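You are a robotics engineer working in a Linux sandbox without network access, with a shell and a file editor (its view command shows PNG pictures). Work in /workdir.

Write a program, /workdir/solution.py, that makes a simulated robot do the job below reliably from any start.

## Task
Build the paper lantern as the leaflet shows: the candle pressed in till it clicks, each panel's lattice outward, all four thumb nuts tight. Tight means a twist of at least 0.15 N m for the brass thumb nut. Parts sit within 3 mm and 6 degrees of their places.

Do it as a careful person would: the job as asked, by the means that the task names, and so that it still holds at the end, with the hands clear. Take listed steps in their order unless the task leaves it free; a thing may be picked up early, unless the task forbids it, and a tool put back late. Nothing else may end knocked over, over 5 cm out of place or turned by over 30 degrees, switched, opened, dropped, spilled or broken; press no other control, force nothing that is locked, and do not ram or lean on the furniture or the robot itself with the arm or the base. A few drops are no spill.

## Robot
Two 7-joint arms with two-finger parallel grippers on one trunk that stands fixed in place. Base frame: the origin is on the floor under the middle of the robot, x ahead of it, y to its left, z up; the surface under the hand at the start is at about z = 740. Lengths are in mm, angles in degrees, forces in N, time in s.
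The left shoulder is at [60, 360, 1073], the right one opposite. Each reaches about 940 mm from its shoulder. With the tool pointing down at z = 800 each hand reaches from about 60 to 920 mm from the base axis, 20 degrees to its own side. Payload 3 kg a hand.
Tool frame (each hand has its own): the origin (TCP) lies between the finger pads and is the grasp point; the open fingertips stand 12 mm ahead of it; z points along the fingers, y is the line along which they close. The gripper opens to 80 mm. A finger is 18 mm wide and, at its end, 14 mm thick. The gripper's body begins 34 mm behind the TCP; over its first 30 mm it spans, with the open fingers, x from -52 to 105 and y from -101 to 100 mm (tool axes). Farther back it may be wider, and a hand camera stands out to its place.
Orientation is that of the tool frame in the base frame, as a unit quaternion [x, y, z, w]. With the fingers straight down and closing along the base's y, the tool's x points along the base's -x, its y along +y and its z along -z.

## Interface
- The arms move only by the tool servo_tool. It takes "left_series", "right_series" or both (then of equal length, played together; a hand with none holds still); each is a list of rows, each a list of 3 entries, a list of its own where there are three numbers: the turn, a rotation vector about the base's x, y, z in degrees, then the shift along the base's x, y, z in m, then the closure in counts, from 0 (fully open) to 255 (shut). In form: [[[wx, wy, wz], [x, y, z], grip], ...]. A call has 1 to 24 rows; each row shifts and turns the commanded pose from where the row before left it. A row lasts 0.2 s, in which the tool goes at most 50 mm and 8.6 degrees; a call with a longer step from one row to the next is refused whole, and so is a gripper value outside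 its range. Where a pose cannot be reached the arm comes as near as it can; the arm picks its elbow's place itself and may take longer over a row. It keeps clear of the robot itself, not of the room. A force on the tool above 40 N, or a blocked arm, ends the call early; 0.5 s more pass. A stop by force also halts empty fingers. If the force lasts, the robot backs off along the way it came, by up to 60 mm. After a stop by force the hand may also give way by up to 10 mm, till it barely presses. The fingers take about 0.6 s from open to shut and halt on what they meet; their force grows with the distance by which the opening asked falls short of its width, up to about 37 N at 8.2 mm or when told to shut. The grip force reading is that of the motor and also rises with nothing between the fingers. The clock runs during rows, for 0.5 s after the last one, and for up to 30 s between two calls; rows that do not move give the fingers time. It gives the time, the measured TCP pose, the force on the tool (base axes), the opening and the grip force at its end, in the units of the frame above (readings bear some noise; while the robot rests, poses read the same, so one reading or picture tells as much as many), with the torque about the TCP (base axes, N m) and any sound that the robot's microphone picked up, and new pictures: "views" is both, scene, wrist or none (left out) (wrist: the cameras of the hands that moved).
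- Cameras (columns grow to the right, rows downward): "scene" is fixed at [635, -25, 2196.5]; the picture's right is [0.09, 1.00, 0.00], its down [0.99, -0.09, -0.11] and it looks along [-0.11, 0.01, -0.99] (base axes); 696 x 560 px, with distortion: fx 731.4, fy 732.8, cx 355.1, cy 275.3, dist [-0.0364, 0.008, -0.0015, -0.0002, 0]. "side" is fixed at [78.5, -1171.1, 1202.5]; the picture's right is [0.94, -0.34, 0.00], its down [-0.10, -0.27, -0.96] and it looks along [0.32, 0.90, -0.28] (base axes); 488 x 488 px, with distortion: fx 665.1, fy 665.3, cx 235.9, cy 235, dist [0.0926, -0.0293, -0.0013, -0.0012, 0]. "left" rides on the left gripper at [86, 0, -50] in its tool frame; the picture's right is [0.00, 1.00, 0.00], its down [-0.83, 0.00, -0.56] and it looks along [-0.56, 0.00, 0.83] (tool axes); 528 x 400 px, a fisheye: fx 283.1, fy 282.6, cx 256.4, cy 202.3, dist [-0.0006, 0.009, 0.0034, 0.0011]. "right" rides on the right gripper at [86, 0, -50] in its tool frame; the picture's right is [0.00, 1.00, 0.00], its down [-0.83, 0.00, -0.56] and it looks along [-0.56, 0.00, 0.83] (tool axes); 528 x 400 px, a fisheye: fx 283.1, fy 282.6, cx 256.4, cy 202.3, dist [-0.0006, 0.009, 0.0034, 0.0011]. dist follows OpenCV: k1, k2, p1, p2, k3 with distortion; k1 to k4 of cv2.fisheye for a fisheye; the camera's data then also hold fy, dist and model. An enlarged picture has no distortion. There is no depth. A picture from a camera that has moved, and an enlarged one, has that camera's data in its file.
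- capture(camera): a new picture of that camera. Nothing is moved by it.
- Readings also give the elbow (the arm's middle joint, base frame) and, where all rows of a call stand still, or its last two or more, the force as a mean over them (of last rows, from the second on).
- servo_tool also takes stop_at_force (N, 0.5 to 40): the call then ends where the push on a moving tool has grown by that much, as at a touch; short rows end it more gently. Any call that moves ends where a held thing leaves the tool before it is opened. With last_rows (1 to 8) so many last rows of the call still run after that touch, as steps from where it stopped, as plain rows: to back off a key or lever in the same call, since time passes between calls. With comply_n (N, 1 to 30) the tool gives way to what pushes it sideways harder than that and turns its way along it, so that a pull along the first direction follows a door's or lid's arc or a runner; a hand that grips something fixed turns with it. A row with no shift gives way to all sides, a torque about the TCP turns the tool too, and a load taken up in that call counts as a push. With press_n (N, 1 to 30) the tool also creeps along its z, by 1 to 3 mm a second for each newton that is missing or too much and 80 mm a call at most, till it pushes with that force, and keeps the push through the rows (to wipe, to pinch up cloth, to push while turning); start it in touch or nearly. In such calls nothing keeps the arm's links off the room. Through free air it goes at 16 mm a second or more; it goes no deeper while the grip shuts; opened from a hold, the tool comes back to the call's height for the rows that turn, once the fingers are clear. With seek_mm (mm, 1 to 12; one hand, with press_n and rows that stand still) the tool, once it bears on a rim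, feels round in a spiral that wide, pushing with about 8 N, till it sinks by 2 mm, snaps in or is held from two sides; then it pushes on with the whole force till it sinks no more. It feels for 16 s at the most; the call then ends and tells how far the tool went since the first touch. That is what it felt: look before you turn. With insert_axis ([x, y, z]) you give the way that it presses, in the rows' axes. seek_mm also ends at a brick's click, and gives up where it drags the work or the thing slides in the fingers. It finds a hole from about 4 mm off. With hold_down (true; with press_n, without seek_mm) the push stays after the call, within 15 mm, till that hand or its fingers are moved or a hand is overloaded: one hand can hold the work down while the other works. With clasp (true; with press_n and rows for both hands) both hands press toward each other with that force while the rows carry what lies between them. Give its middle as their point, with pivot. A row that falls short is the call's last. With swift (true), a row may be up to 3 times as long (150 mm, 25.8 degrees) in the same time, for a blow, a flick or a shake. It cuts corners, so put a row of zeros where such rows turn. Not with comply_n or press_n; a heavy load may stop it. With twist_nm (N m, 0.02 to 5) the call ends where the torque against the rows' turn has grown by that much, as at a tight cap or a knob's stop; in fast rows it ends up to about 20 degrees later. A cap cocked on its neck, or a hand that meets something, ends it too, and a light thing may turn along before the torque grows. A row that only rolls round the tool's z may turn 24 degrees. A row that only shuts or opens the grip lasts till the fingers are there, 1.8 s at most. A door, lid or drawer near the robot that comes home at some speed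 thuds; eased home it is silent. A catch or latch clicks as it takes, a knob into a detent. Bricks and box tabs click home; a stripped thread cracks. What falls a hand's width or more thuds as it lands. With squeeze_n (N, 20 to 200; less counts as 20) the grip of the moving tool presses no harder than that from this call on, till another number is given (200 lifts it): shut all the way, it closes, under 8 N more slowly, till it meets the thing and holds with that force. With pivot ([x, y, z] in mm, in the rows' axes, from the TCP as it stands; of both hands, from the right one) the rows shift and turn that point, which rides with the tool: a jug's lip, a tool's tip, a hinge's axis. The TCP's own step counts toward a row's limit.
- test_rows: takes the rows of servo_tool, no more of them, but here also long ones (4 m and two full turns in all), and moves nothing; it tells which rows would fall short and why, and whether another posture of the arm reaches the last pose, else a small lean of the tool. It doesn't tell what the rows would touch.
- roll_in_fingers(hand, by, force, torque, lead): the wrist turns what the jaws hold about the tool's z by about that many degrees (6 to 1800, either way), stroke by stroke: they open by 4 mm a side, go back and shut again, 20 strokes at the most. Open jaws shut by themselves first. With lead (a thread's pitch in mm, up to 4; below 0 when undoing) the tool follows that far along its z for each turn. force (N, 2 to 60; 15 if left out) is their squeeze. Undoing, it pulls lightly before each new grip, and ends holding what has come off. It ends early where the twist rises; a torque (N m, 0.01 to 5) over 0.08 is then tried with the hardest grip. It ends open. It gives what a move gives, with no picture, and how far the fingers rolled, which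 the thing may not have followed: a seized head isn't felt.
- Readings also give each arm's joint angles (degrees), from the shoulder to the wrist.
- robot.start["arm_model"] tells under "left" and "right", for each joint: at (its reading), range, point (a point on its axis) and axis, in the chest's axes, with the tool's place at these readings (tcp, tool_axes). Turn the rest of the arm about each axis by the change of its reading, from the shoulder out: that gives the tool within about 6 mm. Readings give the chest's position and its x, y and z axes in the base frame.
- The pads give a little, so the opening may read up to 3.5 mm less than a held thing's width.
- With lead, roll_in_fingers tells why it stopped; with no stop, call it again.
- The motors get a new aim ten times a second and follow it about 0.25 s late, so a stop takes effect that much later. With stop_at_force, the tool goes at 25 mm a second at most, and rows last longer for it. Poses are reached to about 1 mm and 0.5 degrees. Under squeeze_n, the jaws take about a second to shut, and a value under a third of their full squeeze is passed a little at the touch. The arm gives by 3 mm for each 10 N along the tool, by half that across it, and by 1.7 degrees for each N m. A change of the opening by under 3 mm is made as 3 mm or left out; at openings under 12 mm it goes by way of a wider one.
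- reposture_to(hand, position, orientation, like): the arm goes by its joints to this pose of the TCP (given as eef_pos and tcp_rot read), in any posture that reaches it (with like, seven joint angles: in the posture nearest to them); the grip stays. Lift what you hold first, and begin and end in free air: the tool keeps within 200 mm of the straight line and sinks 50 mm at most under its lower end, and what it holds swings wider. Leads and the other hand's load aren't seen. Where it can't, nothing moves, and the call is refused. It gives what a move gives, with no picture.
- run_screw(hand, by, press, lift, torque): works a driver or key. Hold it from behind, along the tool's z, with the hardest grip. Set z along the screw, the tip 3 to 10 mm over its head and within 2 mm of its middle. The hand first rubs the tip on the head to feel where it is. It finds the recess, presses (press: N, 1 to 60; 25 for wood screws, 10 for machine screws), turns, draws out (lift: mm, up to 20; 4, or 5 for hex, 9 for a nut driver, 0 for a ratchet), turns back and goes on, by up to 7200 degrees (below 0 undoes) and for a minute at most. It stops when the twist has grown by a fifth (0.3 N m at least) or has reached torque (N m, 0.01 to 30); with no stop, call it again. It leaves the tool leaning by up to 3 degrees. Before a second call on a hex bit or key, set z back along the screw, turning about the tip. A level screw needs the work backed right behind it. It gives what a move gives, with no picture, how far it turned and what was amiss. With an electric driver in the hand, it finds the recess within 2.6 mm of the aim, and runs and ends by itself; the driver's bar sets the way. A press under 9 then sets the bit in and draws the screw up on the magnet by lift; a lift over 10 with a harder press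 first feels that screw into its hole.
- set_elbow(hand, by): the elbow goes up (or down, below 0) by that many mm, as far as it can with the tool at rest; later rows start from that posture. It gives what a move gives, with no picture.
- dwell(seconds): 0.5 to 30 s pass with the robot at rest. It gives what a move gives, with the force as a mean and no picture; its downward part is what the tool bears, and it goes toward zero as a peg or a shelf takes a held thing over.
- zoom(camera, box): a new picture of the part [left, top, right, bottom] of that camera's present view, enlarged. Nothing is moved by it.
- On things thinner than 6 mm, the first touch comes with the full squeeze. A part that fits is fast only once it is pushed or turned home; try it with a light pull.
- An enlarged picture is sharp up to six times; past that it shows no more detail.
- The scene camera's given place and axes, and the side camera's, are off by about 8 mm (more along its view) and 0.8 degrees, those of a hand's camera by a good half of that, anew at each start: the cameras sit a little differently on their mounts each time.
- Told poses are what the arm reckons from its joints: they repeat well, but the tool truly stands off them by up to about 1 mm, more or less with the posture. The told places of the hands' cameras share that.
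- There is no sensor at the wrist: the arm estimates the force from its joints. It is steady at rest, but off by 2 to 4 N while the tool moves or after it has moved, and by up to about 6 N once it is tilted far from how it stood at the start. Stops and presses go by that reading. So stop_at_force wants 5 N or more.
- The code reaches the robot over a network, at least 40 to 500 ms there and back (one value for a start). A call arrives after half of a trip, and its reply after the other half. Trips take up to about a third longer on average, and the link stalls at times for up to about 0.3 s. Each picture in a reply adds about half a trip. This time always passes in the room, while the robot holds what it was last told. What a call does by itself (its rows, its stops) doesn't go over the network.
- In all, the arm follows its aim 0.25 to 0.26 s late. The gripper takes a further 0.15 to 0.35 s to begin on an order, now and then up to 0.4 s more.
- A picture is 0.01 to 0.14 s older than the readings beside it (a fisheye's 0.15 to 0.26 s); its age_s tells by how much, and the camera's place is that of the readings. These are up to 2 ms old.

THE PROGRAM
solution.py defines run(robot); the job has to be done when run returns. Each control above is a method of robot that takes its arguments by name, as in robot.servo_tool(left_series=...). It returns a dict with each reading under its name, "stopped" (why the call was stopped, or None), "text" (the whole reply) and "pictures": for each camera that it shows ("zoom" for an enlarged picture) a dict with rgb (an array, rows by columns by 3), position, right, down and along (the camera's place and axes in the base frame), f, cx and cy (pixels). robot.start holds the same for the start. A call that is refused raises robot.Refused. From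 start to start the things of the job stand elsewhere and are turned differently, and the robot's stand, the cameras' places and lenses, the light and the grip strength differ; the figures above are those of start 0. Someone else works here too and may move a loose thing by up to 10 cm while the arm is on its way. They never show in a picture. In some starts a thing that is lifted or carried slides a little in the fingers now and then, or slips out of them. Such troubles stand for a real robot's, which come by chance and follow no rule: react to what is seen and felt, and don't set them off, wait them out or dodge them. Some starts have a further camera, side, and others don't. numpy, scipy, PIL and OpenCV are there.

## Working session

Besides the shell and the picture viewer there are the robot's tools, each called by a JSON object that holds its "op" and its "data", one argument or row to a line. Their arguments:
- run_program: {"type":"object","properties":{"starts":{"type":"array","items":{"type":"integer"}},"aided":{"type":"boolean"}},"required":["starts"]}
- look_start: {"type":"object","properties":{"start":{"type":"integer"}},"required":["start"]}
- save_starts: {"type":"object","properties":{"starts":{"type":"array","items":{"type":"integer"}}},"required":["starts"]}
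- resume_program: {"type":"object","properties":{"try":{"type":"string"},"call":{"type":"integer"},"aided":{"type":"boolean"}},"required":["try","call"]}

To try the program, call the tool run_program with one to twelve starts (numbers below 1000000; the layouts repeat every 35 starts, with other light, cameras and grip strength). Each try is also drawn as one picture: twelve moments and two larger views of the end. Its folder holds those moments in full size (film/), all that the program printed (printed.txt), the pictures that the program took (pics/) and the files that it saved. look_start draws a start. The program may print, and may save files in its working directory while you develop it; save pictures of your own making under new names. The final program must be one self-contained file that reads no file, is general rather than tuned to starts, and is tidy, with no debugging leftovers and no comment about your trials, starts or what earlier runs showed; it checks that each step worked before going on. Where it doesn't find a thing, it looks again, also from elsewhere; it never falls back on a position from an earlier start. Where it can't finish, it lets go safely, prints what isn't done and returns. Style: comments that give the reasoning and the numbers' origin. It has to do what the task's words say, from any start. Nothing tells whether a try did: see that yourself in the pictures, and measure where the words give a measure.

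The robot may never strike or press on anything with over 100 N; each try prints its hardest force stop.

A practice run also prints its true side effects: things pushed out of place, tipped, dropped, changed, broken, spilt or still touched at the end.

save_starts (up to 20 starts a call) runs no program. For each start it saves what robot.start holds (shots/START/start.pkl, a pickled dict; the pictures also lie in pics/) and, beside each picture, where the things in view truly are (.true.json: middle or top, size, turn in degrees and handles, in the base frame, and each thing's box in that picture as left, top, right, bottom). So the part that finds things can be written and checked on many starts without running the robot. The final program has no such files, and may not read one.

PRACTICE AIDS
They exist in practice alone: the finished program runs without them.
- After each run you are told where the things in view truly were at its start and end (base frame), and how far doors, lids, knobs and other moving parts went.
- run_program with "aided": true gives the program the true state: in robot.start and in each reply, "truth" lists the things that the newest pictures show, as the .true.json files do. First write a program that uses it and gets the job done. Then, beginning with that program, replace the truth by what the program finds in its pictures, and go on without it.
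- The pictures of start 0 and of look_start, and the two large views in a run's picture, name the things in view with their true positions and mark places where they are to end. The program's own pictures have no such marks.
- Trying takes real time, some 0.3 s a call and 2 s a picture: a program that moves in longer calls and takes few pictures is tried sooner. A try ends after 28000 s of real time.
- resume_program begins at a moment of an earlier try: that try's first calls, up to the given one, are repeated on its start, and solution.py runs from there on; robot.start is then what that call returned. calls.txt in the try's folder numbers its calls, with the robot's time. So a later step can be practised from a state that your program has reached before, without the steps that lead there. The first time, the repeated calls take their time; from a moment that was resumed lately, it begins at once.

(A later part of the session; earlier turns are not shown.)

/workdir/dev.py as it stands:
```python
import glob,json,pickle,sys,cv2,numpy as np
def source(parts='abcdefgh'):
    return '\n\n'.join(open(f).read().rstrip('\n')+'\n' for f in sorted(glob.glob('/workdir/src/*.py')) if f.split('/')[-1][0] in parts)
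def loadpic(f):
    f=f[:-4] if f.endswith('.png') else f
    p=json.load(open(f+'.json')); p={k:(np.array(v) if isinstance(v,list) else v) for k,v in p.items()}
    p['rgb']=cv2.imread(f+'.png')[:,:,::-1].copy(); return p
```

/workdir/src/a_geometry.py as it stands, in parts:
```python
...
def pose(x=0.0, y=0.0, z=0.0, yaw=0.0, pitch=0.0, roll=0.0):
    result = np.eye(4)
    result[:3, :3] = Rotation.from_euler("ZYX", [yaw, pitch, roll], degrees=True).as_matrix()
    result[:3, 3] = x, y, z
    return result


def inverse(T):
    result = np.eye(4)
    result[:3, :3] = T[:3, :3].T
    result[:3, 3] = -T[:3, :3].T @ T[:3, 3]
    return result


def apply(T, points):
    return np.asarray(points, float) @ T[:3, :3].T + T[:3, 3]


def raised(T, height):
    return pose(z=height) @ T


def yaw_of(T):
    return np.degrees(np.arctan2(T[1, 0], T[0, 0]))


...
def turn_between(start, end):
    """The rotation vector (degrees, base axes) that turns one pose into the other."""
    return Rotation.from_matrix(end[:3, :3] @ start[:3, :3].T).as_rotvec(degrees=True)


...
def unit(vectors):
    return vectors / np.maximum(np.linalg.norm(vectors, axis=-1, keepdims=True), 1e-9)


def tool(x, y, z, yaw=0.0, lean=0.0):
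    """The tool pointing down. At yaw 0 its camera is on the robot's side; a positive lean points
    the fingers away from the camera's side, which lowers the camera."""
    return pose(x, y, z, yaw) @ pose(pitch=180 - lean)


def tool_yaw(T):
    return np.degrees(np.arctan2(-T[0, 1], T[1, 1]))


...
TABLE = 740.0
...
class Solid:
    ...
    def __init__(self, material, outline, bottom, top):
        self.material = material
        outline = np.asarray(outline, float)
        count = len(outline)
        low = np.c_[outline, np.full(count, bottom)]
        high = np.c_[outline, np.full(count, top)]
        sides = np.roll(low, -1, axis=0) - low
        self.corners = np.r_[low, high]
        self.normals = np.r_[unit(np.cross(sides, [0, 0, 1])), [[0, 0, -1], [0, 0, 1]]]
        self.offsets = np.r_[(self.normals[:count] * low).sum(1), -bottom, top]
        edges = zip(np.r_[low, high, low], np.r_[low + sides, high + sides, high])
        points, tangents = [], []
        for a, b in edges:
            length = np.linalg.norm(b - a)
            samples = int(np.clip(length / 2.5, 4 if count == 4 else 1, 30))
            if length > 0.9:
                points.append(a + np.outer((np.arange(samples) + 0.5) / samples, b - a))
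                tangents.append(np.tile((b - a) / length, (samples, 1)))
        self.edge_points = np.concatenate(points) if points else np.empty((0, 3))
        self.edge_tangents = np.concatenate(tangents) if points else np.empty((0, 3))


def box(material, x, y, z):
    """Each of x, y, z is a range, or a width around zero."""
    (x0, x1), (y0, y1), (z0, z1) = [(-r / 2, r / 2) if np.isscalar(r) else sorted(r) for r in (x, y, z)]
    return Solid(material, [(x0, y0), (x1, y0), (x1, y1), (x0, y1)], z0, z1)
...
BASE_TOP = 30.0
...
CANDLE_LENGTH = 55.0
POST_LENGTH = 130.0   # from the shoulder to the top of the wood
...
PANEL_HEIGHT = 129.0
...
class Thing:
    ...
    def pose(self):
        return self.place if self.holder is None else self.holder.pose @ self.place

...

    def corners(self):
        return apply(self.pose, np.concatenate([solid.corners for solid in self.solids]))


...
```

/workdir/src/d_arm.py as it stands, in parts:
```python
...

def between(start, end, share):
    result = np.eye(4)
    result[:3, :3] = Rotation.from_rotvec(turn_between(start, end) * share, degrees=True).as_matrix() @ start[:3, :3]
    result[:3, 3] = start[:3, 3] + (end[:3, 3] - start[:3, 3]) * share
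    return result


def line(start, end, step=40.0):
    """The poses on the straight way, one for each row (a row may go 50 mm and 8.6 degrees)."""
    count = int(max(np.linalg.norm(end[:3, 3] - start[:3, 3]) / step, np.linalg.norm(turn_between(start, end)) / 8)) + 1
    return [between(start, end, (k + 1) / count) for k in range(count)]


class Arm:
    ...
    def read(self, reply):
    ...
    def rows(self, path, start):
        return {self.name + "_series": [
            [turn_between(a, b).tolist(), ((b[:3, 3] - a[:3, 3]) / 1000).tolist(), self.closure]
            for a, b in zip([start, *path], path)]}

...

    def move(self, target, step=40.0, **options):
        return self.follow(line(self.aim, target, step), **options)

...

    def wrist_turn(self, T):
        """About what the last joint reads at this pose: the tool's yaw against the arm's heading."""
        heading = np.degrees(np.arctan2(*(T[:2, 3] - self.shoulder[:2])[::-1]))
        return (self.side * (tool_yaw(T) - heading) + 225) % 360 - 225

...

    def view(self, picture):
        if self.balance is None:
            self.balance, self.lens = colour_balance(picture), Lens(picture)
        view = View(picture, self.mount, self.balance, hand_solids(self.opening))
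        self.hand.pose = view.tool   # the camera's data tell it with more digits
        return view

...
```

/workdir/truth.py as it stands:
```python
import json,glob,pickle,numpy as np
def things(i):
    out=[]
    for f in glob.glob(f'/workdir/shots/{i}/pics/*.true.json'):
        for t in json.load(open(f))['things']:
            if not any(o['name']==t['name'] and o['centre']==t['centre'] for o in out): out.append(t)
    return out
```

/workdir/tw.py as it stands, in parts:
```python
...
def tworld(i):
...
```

```bash
cd /workdir
python3 - <<'E'
s=open('src/a_geometry.py').read()
s=s.replace('''def yaw_of(T):''','''def turned(T, yaw):
    """About the vertical through its own origin."""
    return pose(*T[:3, 3], yaw) @ pose(*-T[:3, 3]) @ T


def yaw_of(T):''')
s=s.replace('''        self.edge_tangents = np.concatenate(tangents) if points else np.empty((0, 3))
''','''        self.edge_tangents = np.concatenate(tangents) if points else np.empty((0, 3))
        # What the hand has to keep off: the edges, and rings across the top.
        rim = self.edge_points[self.edge_points[:, 2] == top][::4]
        self.surface = np.concatenate([self.edge_points[::2], self.corners]
                                      + [rim + share * (high.mean(0) - rim) for share in (0.25, 0.5, 0.75)])
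''')
s=s.replace('''    def corners(self):''','''    def sits_in(self, other):
        return self.holder is not None and (self.holder is other or self.holder.sits_in(other))

    def middle(self):
        corners = self.corners()
        return (corners.min(0) + corners.max(0)) / 2

    def corners(self):''')
open('src/a_geometry.py','w').write(s)
s=open('src/d_arm.py').read()
a=s.index('    def wrist_turn'); b=s.index('    def view(')
s=s[:a]+'''    def outward(self, T):
        return unit(T[:2, 3] - self.shoulder[:2])

    def heading(self, T):
        return np.degrees(np.arctan2(*self.outward(T)[::-1]))

    def wrist_turn(self, T):
        """About what the last joint reads at this pose: the tool's yaw against the arm's heading."""
        return (self.side * (tool_yaw(T) - self.heading(T)) + 225) % 360 - 225

    def wrist(self, T):
        """It lies 207 mm behind the TCP and from there 88 mm across the tool, toward the shoulder."""
        behind = T[:3, 3] - 207 * T[:3, 2]
        inward = self.shoulder - behind
        return behind + 88 * unit(inward - (inward @ T[:3, 2]) * T[:3, 2])

    def stretch(self, T):
        return np.linalg.norm(self.wrist(T) - self.shoulder)

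    def reaches(self, T):
        """The last joint turns from -209 to 119 degrees; some of that is spared."""
        return 230 < self.stretch(T) < LONGEST_STRETCH + 1 and -198 < self.wrist_turn(T) < 108

    def pulled_in(self, T):
        """The pose moved toward the shoulder as far as it takes to be in reach."""
        return pose(*-1.1 * max(self.stretch(T) - LONGEST_STRETCH + 2, 0) * self.outward(T)) @ T

    def forearm(self, T):
        """From the wrist toward the elbow, which is taken to stand lower than it does."""
        wrist = self.wrist(T)
        span, back = np.linalg.norm(self.shoulder - wrist), unit(self.shoulder - wrist)
        rise = 0.7 * np.arccos(min(1.0, (FOREARM ** 2 + span ** 2 - UPPER_ARM ** 2) / (2 * FOREARM * span)))
        return wrist, np.cos(rise) * back + np.sin(rise) * unit(np.array([0, 0, 1]) - back[2] * back)

    def across(self, start, end, bulge):
        """A way that turns the last joint within its range and bulges toward the shoulder."""
        turn = self.side * (self.wrist_turn(end) - self.wrist_turn(start)) + self.heading(end) - self.heading(start)
        unturned = turned(end, -turn)
        count = 1 + int(max((np.linalg.norm(end[:3, 3] - start[:3, 3]) + 3 * bulge) / STRIDE,
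                            (abs(turn) + np.linalg.norm(turn_between(start, unturned))) / 8))
        way = []
        for share in np.arange(1, count + 1) / count:
            T = turned(between(start, unturned, share), turn * share)
            way.append(pose(*-bulge * np.sin(np.pi * share) * self.outward(T)) @ T)
        return way

    def would_follow(self, path):
        """The robot's own word on a way. It takes 24 rows, 4 m and two turns, so it is told every
        few poses, of the first 85 at the most."""
        path = path[:85][::-4][::-1]
        return not any("fall short" in key for key in self.robot.test_rows(**self.rows(path, self.aim)))

'''+s[b:]
s=s.replace('''

def between(''','''
UPPER_ARM, FOREARM = 327.0, 393.0   # from the arm's model
LONGEST_STRETCH = 708.0             # a little short of straight
STRIDE = 35.0                       # a row may go 50 mm and 8.6 degrees


def between(''',1)
s=s.replace("def line(start, end, step=40.0):","def line(start, end, step=STRIDE):").replace(" (a row may go 50 mm and 8.6 degrees)","").replace("def move(self, target, step=40.0,","def move(self, target, step=STRIDE,")
open('src/d_arm.py','w').write(s)
E
cat > src/e_plan.py <<'E'
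# ---------------------------------------------------------------------------------------------
# Choosing grips and ways
# ---------------------------------------------------------------------------------------------

CLEAR_HEIGHT = 948.0   # the lantern with a nut standing on a stud reaches up to 939


def hand_boxes(opening):
    """The hand as boxes in the tool frame (x, |y| and z, each from and to), as measured in
    pictures. All but the fingers carry a margin of 4 mm."""
    inner = opening / 2
    return np.array([
        [-9.5, 9.5, inner, inner + 15, -5, 10.5], [-6, 6, inner, inner + 15, 10, 12],   # fingertips
        [-11, 11, inner, inner + 19, -10, -5], [-12, 12, inner, inner + 28, -34, -10],  # fingers
        [-30, 30, 0, 105, -110, -33],                                                   # body
        [70, 99, 0, 17, -110, -47], [28, 113, 0, 17, -110, -67],                        # camera
        [-57, -28, 0, 34, -110, -41],                                                   # plug
        [-68, 68, 0, 68, -270, -106]])                                                  # wrist


def box_gaps(points, boxes):
    """From the nearest of these points to the nearest of these boxes; 0 inside."""
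    outside = np.maximum(boxes[:, None, 0::2] - points, points - boxes[:, None, 1::2]).clip(0)
    return np.sqrt((outside ** 2).sum(-1).min(initial=1e6))


def room(arm, T, opening, obstacles):
    """How far the hand and the forearm keep off the obstacles at this pose; 0 if they touch them
    or the table."""
    boxes = hand_boxes(opening)
    extremes = np.stack([boxes[:, 0:2], boxes[:, [3, 3]] * [-1, 1], boxes[:, 4:6]], 1) * T[2, :3, None]
    lowest = T[2, 3] + extremes.min(2).sum(1).min()
    if lowest < TABLE + 1:
        return 0.0
    obstacles = obstacles[obstacles[:, 2] > lowest - 25]
    wrist, toward_elbow = arm.forearm(T)
    along = np.clip((obstacles - wrist) @ toward_elbow, 0, FOREARM)
    forearm = np.linalg.norm(obstacles - wrist - np.outer(along, toward_elbow), axis=1).min(initial=1e3) - 75
    local = apply(inverse(T), obstacles[np.linalg.norm(obstacles - T[:3, 3], axis=1) < 300])
    local[:, 1] = np.abs(local[:, 1])
    return max(0.0, min(forearm, box_gaps(local, boxes)))


def column_room(arm, T, opening, obstacles, straight=25):
    """The least room on the way up from this pose, whose first part has to be straight."""
    if not (arm.reaches(T) and arm.reaches(raised(T, straight))):
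        return 0.0
    least = np.inf
    for height in (0, 15, 35, 60, 90, 130, 180):
        least = min(least, room(arm, arm.pulled_in(raised(T, height)), opening, obstacles))
        if least == 0:
            break
    return least


def route(arm, start, goal, opening, obstacles, load=None):
    """A clear way up, across and down, or None. load: the held thing's corners in the tool frame."""
    hang = 35.0 if load is None else max(35.0, *(T[2, 3] - apply(T, load)[:, 2].min() for T in (start, goal)))
    up, over = (raised(T, max(CLEAR_HEIGHT + hang - T[2, 3], 0)) for T in (start, goal))
    rising, sinking = (line(a, b) if a[2, 3] != b[2, 3] else [] for a, b in ((start, up), (over, goal)))
    for bulge in (0, 70, 150):
        middle = [arm.pulled_in(T) for T in arm.across(up, over, bulge)]
        if all(room(arm, T, opening, obstacles) > 0 for T in middle) and (load is None or all(
                np.linalg.norm(obstacles - corner, axis=1).min() > 15 for T in middle[::2] for corner in apply(T, load))):
            return [arm.pulled_in(T) for T in rising] + middle + [arm.pulled_in(T) for T in sinking]
    return None


def load_corners(thing, grip):
    """The corners of the box around a thing, in the frame of a tool that has this grip on it."""
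    corners = apply(inverse(thing.pose), thing.corners())
    x, y, z = np.c_[corners.min(0), corners.max(0)]
    return apply(inverse(grip), np.stack(np.meshgrid(x, y, z), -1).reshape(-1, 3))


def grips(places, yaws, leans):
    """Tool poses in a thing's frame, each with its cost: leaning and gripping off the first place
    are for where nothing else reaches."""
    return [(abs(lean) / 8 + np.linalg.norm(np.subtract(place, places[0])) / 25, tool(*place, yaw, lean))
            for place in places for yaw in yaws for lean in leans]


ALL_ROUND = range(0, 360, 15)
# The fingertips stand 12 mm ahead of the TCP: these heights keep them 3 mm off what lies below.
GRIPS = {
    "base": grips([(0, 0, BASE_TOP + 15)], ALL_ROUND, (0, -10, 10, -20, 20)),   # by the cup
    "post": grips([(0, 0, POST_LENGTH - 8)], (0, 90, 180, 270), (0, -8, 8, -16, 16, -24, 24, -32, 32, -40, 40)),
    "panel": grips([(x, 0, PANEL_HEIGHT - 7) for x in (0, -15, 15, -30, 30)], (0, 180),
                   (0, -8, 8, -16, 16, -24, 24, -32, 32)),
    "frame": [(cost, pose(yaw=side) @ T) for side in (0, 90, 180, 270)
              for cost, T in grips([(x, 62, 15.5) for x in (0, -20, 20)], (0, 180), (0, -10, 10, -20, 20))],
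    "nut": grips([(0, 0, 15)], ALL_ROUND, (0,)),   # upright, as it is to be turned about the tool's axis
    # The candle lies with its x downward. Taken at a slant, it comes upright at the opposite slant.
    "candle": [(abs(lean - 45) / 8, tool(-1, 0, 35, 0, lean)) for lean in (45, 40, 50)],
}
# For merely moving a thing to a better place.
ANY_GRIPS = {
    "nut": grips([(0, 0, 16)], ALL_ROUND, (0, -10, 10, -20, 20, -30, 30, -42)),
    "candle": [(abs(lean) / 8, tool(-1, 0, CANDLE_LENGTH / 2, 0, 90 + lean) @ pose(yaw=turn))
               for lean in (0, -15, 15, -30, 30, -42, 42) for turn in (0, 180)],
    "frame": GRIPS["frame"],
}
WIDTH = {"base": 44.0, "candle": 36.0, "post": 20.0, "panel": 4.5, "frame": 26.0, "nut": 23.0}
OPENING = {"base": 62.0, "candle": 52.0, "post": 36.0, "panel": 16.0, "frame": 42.0, "nut": 38.0}


def ranked_plans(arm, thing, choices, seats, obstacles, straight=25):
    """The grips and seats with which this arm can take the thing and set it down, best first."""
    opening, plans = OPENING[thing.kind], []
    for cost, grip in sorted(choices, key=lambda choice: choice[0]):
        if plans and cost > min(plan[0] for plan in plans) + 1:
            break
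        start = thing.pose @ grip
        start_room = column_room(arm, start, opening, obstacles)
        for seat in seats if start_room > 0 else []:
            end = seat.pose @ grip
            end_room = column_room(arm, end, opening, obstacles, straight)
            if end_room > 0:
                # Room counts most; then a short way for the last joint, well within its range.
                turns = np.array([arm.wrist_turn(start), arm.wrist_turn(end)])
                plans.append((cost + seat.cost + 6 / (1 + start_room) + 6 / (1 + end_room)
                              + np.ptp(turns) / 300 + np.abs(turns + 30).sum() / 400, grip, seat))
    return [plan[1:] for plan in sorted(plans, key=lambda plan: plan[0])]


class Seat(Thing):
    """Where a part is to go, with what speaks against choosing this place."""

    def __init__(self, place, holder=None, cost=0.0):
        super().__init__("seat", place, holder, [])
        self.cost = cost
E
python3 -c "
from tw import *
print(len(GRIPS['frame']), sum(len(s.surface) for t in tworld(0) for s in t.solids))"
```

```text
120 7560
```

```bash
cd /workdir; ls -la . src; cat src/a_geometry.py
```

```text
.:
total 156
drwxr-xr-x  8 agent agent  4096 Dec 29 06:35 .
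drwxr-xr-x 22 root  root   4096 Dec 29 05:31 ..
-rw-r--r--  1 agent agent  1282 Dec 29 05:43 cam.py
-rw-r--r--  1 agent agent   434 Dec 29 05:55 dev.py
-rw-r--r--  1 agent agent  1053 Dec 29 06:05 e1.py
-rw-r--r--  1 agent agent  1570 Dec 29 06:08 e2.py
-rw-r--r--  1 agent agent  1714 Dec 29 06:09 e3.py
-rw-r--r--  1 agent agent  2262 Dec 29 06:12 e4.py
-rw-r--r--  1 agent agent   920 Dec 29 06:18 e5.py
-rw-r--r--  1 agent agent  2224 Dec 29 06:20 e6.py
-rw-r--r--  1 agent agent  2290 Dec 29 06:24 e7.py
-rw-r--r--  1 agent agent   969 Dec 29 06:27 e8.py
-rw-r--r--  1 agent agent   415 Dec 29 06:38 e9.py
-rw-r--r--  1 agent agent   246 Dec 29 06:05 exp.py
-rw-r--r--  1 agent agent  4694 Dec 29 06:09 explib.py
-rw-r--r--  1 agent agent  1905 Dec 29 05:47 lib0.py
-rw-r--r--  1 agent agent   730 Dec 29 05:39 mont.py
drwxr-xr-x  2 agent agent  4096 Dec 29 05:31 pics
drwxr-xr-x 26 agent agent  4096 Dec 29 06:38 runs
drwxr-xr-x 42 agent agent  4096 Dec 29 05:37 shots
-rw-r--r--  1 agent agent 35830 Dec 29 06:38 solution.py
drwxr-xr-x  2 agent agent  4096 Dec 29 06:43 src
drwxr-xr-x  3 agent agent  4096 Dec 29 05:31 start0
-rw-r--r--  1 agent agent  1311 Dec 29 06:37 t1.py
-rw-r--r--  1 agent agent   819 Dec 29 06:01 t_reach.py
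-rw-r--r--  1 agent agent  1044 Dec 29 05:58 t_survey.py
-rw-r--r--  1 agent agent   290 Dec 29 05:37 truth.py
-rw-r--r--  1 agent agent  1815 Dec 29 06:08 tw.py
drwxr-xr-x  2 agent agent  4096 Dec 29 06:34 view

src:
total 56
drwxr-xr-x 2 agent agent  4096 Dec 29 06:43 .
drwxr-xr-x 8 agent agent  4096 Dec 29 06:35 ..
-rw-r--r-- 1 agent agent  8645 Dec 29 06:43 a_geometry.py
-rw-r--r-- 1 agent agent  6335 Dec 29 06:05 b_camera.py
-rw-r--r-- 1 agent agent 11373 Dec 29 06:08 c_vision.py
-rw-r--r-- 1 agent agent  6820 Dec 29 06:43 d_arm.py
-rw-r--r-- 1 agent agent  7114 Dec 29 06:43 e_plan.py
"""Builds the paper lantern: candle, four posts, four panels, top frame, four thumb nuts.

The program keeps a model of every part (a few convex solids each). The hand cameras find the
parts by matching that model to their pictures, first coarsely by colour, then by edges. The same
model serves to choose grips that the arm can reach and that keep the hand off everything else.
Lengths are in mm, angles in degrees, forces in N; a pose is a 4 x 4 matrix.
"""
import cv2
import numpy as np
from scipy import ndimage
from scipy.spatial.transform import Rotation

# ---------------------------------------------------------------------------------------------
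# Poses
# ---------------------------------------------------------------------------------------------


def pose(x=0.0, y=0.0, z=0.0, yaw=0.0, pitch=0.0, roll=0.0):
    result = np.eye(4)
    result[:3, :3] = Rotation.from_euler("ZYX", [yaw, pitch, roll], degrees=True).as_matrix()
    result[:3, 3] = x, y, z
    return result


def inverse(T):
    result = np.eye(4)
    result[:3, :3] = T[:3, :3].T
    result[:3, 3] = -T[:3, :3].T @ T[:3, 3]
    return result


def apply(T, points):
    return np.asarray(points, float) @ T[:3, :3].T + T[:3, 3]


def raised(T, height):
    return pose(z=height) @ T


def turned(T, yaw):
    """About the vertical through its own origin."""
    return pose(*T[:3, 3], yaw) @ pose(*-T[:3, 3]) @ T


def yaw_of(T):
    return np.degrees(np.arctan2(T[1, 0], T[0, 0]))


def tilt_of(T):
    return np.degrees(np.arccos(np.clip(T[2, 2], -1, 1)))


def turn_between(start, end):
    """The rotation vector (degrees, base axes) that turns one pose into the other."""
    return Rotation.from_matrix(end[:3, :3] @ start[:3, :3].T).as_rotvec(degrees=True)


def distance(a, b):
    """Between two poses, as seen from above."""
    return np.linalg.norm(a[:2, 3] - b[:2, 3])


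def unit(vectors):
    return vectors / np.maximum(np.linalg.norm(vectors, axis=-1, keepdims=True), 1e-9)


def tool(x, y, z, yaw=0.0, lean=0.0):
    """The tool pointing down. At yaw 0 its camera is on the robot's side; a positive lean points
    the fingers away from the camera's side, which lowers the camera."""
    return pose(x, y, z, yaw) @ pose(pitch=180 - lean)


def tool_yaw(T):
    return np.degrees(np.arctan2(-T[0, 1], T[1, 1]))


# ---------------------------------------------------------------------------------------------
# The parts, as measured in enlarged pictures
# ---------------------------------------------------------------------------------------------

TABLE = 740.0
GREEN, DARK, WOOD, PALE, BRASS, WHITE, BLACK, HAND = range(8)


class Solid:
    """An upright convex prism of one material."""

    def __init__(self, material, outline, bottom, top):
        self.material = material
        outline = np.asarray(outline, float)
        count = len(outline)
        low = np.c_[outline, np.full(count, bottom)]
        high = np.c_[outline, np.full(count, top)]
        sides = np.roll(low, -1, axis=0) - low
        self.corners = np.r_[low, high]
        self.normals = np.r_[unit(np.cross(sides, [0, 0, 1])), [[0, 0, -1], [0, 0, 1]]]
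        self.offsets = np.r_[(self.normals[:count] * low).sum(1), -bottom, top]
        edges = zip(np.r_[low, high, low], np.r_[low + sides, high + sides, high])
        points, tangents = [], []
        for a, b in edges:
            length = np.linalg.norm(b - a)
            samples = int(np.clip(length / 2.5, 4 if count == 4 else 1, 30))
            if length > 0.9:
                points.append(a + np.outer((np.arange(samples) + 0.5) / samples, b - a))
                tangents.append(np.tile((b - a) / length, (samples, 1)))
        self.edge_points = np.concatenate(points) if points else np.empty((0, 3))
        self.edge_tangents = np.concatenate(tangents) if points else np.empty((0, 3))
        # What the hand has to keep off: the edges, and rings across the top.
        rim = self.edge_points[self.edge_points[:, 2] == top][::4]
        self.surface = np.concatenate([self.edge_points[::2], self.corners]
                                      + [rim + share * (high.mean(0) - rim) for share in (0.25, 0.5, 0.75)])


def box(material, x, y, z):
    """Each of x, y, z is a range, or a width around zero."""
    (x0, x1), (y0, y1), (z0, z1) = [(-r / 2, r / 2) if np.isscalar(r) else sorted(r) for r in (x, y, z)]
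    return Solid(material, [(x0, y0), (x1, y0), (x1, y1), (x0, y1)], z0, z1)


def drum(material, diameter, z, x=0.0, y=0.0):
    count = int(np.clip(diameter * 1.5, 10, 32))
    angles = np.arange(count) * 2 * np.pi / count
    radius = diameter / (1 + np.cos(np.pi / count))
    return Solid(material, np.c_[x + radius * np.cos(angles), y + radius * np.sin(angles)], *z)


PITCH = 60.0          # the posts stand this far from the lantern's middle, both ways
BASE_TOP = 30.0
CUP_RIM = 41.0
CANDLE_LENGTH = 55.0
POST_LENGTH = 130.0   # from the shoulder to the top of the wood
TENON = 18.0
STUD_TOP = 152.0      # over the post's shoulder
PANEL_HEIGHT = 129.0
FRAME_THICKNESS = 14.0
NUT_HEIGHT = 17.0
CORNERS = [(-1, -1), (1, -1), (1, 1), (-1, 1)]

# A part's origin is the middle of the face that it stands on; a post's is at its shoulder.
# A post's grooves face its +x and +y, a panel's lattice its -y, a candle's wick its +z.
SHAPES = {
    "base": [box(DARK, 150, 150, (0, BASE_TOP)), drum(BRASS, 44.5, (BASE_TOP, CUP_RIM))]
    + [box(BLACK, (53.5 * i, 66.5 * i), (53.5 * j, 66.5 * j), (29.9, 30.01)) for i, j in CORNERS],
    "candle": [drum(WHITE, 36, (2, CANDLE_LENGTH - 2)), drum(WHITE, 33, (0, CANDLE_LENGTH))],
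    "post": [box(WOOD, 20, 20, (0, POST_LENGTH)), box(WOOD, 12, 12, (3 - TENON, 0)),
             drum(BRASS, 6, (POST_LENGTH, STUD_TOP - 1.5)), drum(BRASS, 3.6, (POST_LENGTH, STUD_TOP))],
    "panel": [box(DARK, 109, (-2.25, 1.25), (0, PANEL_HEIGHT)), box(WHITE, 109, (1.25, 2.25), (0, PANEL_HEIGHT))],
    "frame": [box(DARK, 150, (49 * i, 75 * i), (0, FRAME_THICKNESS)) for i in (-1, 1)]
    + [box(DARK, (49 * i, 75 * i), 98, (0, FRAME_THICKNESS)) for i in (-1, 1)]
    + [drum(BLACK, 8, (13.9, 14.01), PITCH * i, PITCH * j) for i, j in CORNERS],
    "nut": [drum(BRASS, 24.2, (5, NUT_HEIGHT - 1.5)), drum(BRASS, 22, (4, NUT_HEIGHT)), drum(BRASS, 16, (0, 4))],
    "post stand": [box(PALE, 110, 110, (0, 28))],
    "panel stand": [box(PALE, 135, 160, (0, 26))],
}


class Thing:
    """A part at a pose. One that sits in another (its holder) moves with that one."""

    def __init__(self, kind, place, holder=None, solids=None):
        self.kind, self.place, self.holder = kind, place, holder
        self.solids = SHAPES[kind] if solids is None else solids
        self.edge_points = np.concatenate([np.empty((0, 3))] + [solid.edge_points for solid in self.solids])
        self.edge_tangents = np.concatenate([np.empty((0, 3))] + [solid.edge_tangents for solid in self.solids])

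    @property
    def pose(self):
        return self.place if self.holder is None else self.holder.pose @ self.place

    @pose.setter
    def pose(self, T):
        self.place = T if self.holder is None else inverse(self.holder.pose) @ T

    def hand_to(self, holder):
        T = self.pose
        self.holder = holder
        self.pose = T

    def sits_in(self, other):
        return self.holder is not None and (self.holder is other or self.holder.sits_in(other))

    def middle(self):
        corners = self.corners()
        return (corners.min(0) + corners.max(0)) / 2

    def corners(self):
        return apply(self.pose, np.concatenate([solid.corners for solid in self.solids]))


def cast(origin, directions, things):
    """The material that each ray meets first (the table if nothing else), and how far off."""
    reach = np.full(len(directions), np.inf)
    material = np.full(len(directions), GREEN)
    for thing in things:
        back = inverse(thing.pose)
        start, rays = apply(back, origin), directions @ back[:3, :3].T
        for solid in thing.solids:
            middle = solid.corners.mean(0) - start
            radius = np.linalg.norm(solid.corners - start - middle, axis=1).max()
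            near = np.flatnonzero(middle @ middle - (rays @ middle) ** 2 < radius ** 2)
            slope = rays[near] @ solid.normals.T
            steps = (solid.offsets - solid.normals @ start) / np.where(np.abs(slope) < 1e-9, 1e-9, slope)
            enter = np.where(slope < 0, steps, -np.inf).max(1)
            leave = np.where(slope >= 0, steps, np.inf).min(1)
            hit = (enter < leave) & (enter > 0) & (enter < reach[near])
            reach[near[hit]], material[near[hit]] = enter[hit], solid.material
    return material, reach
```

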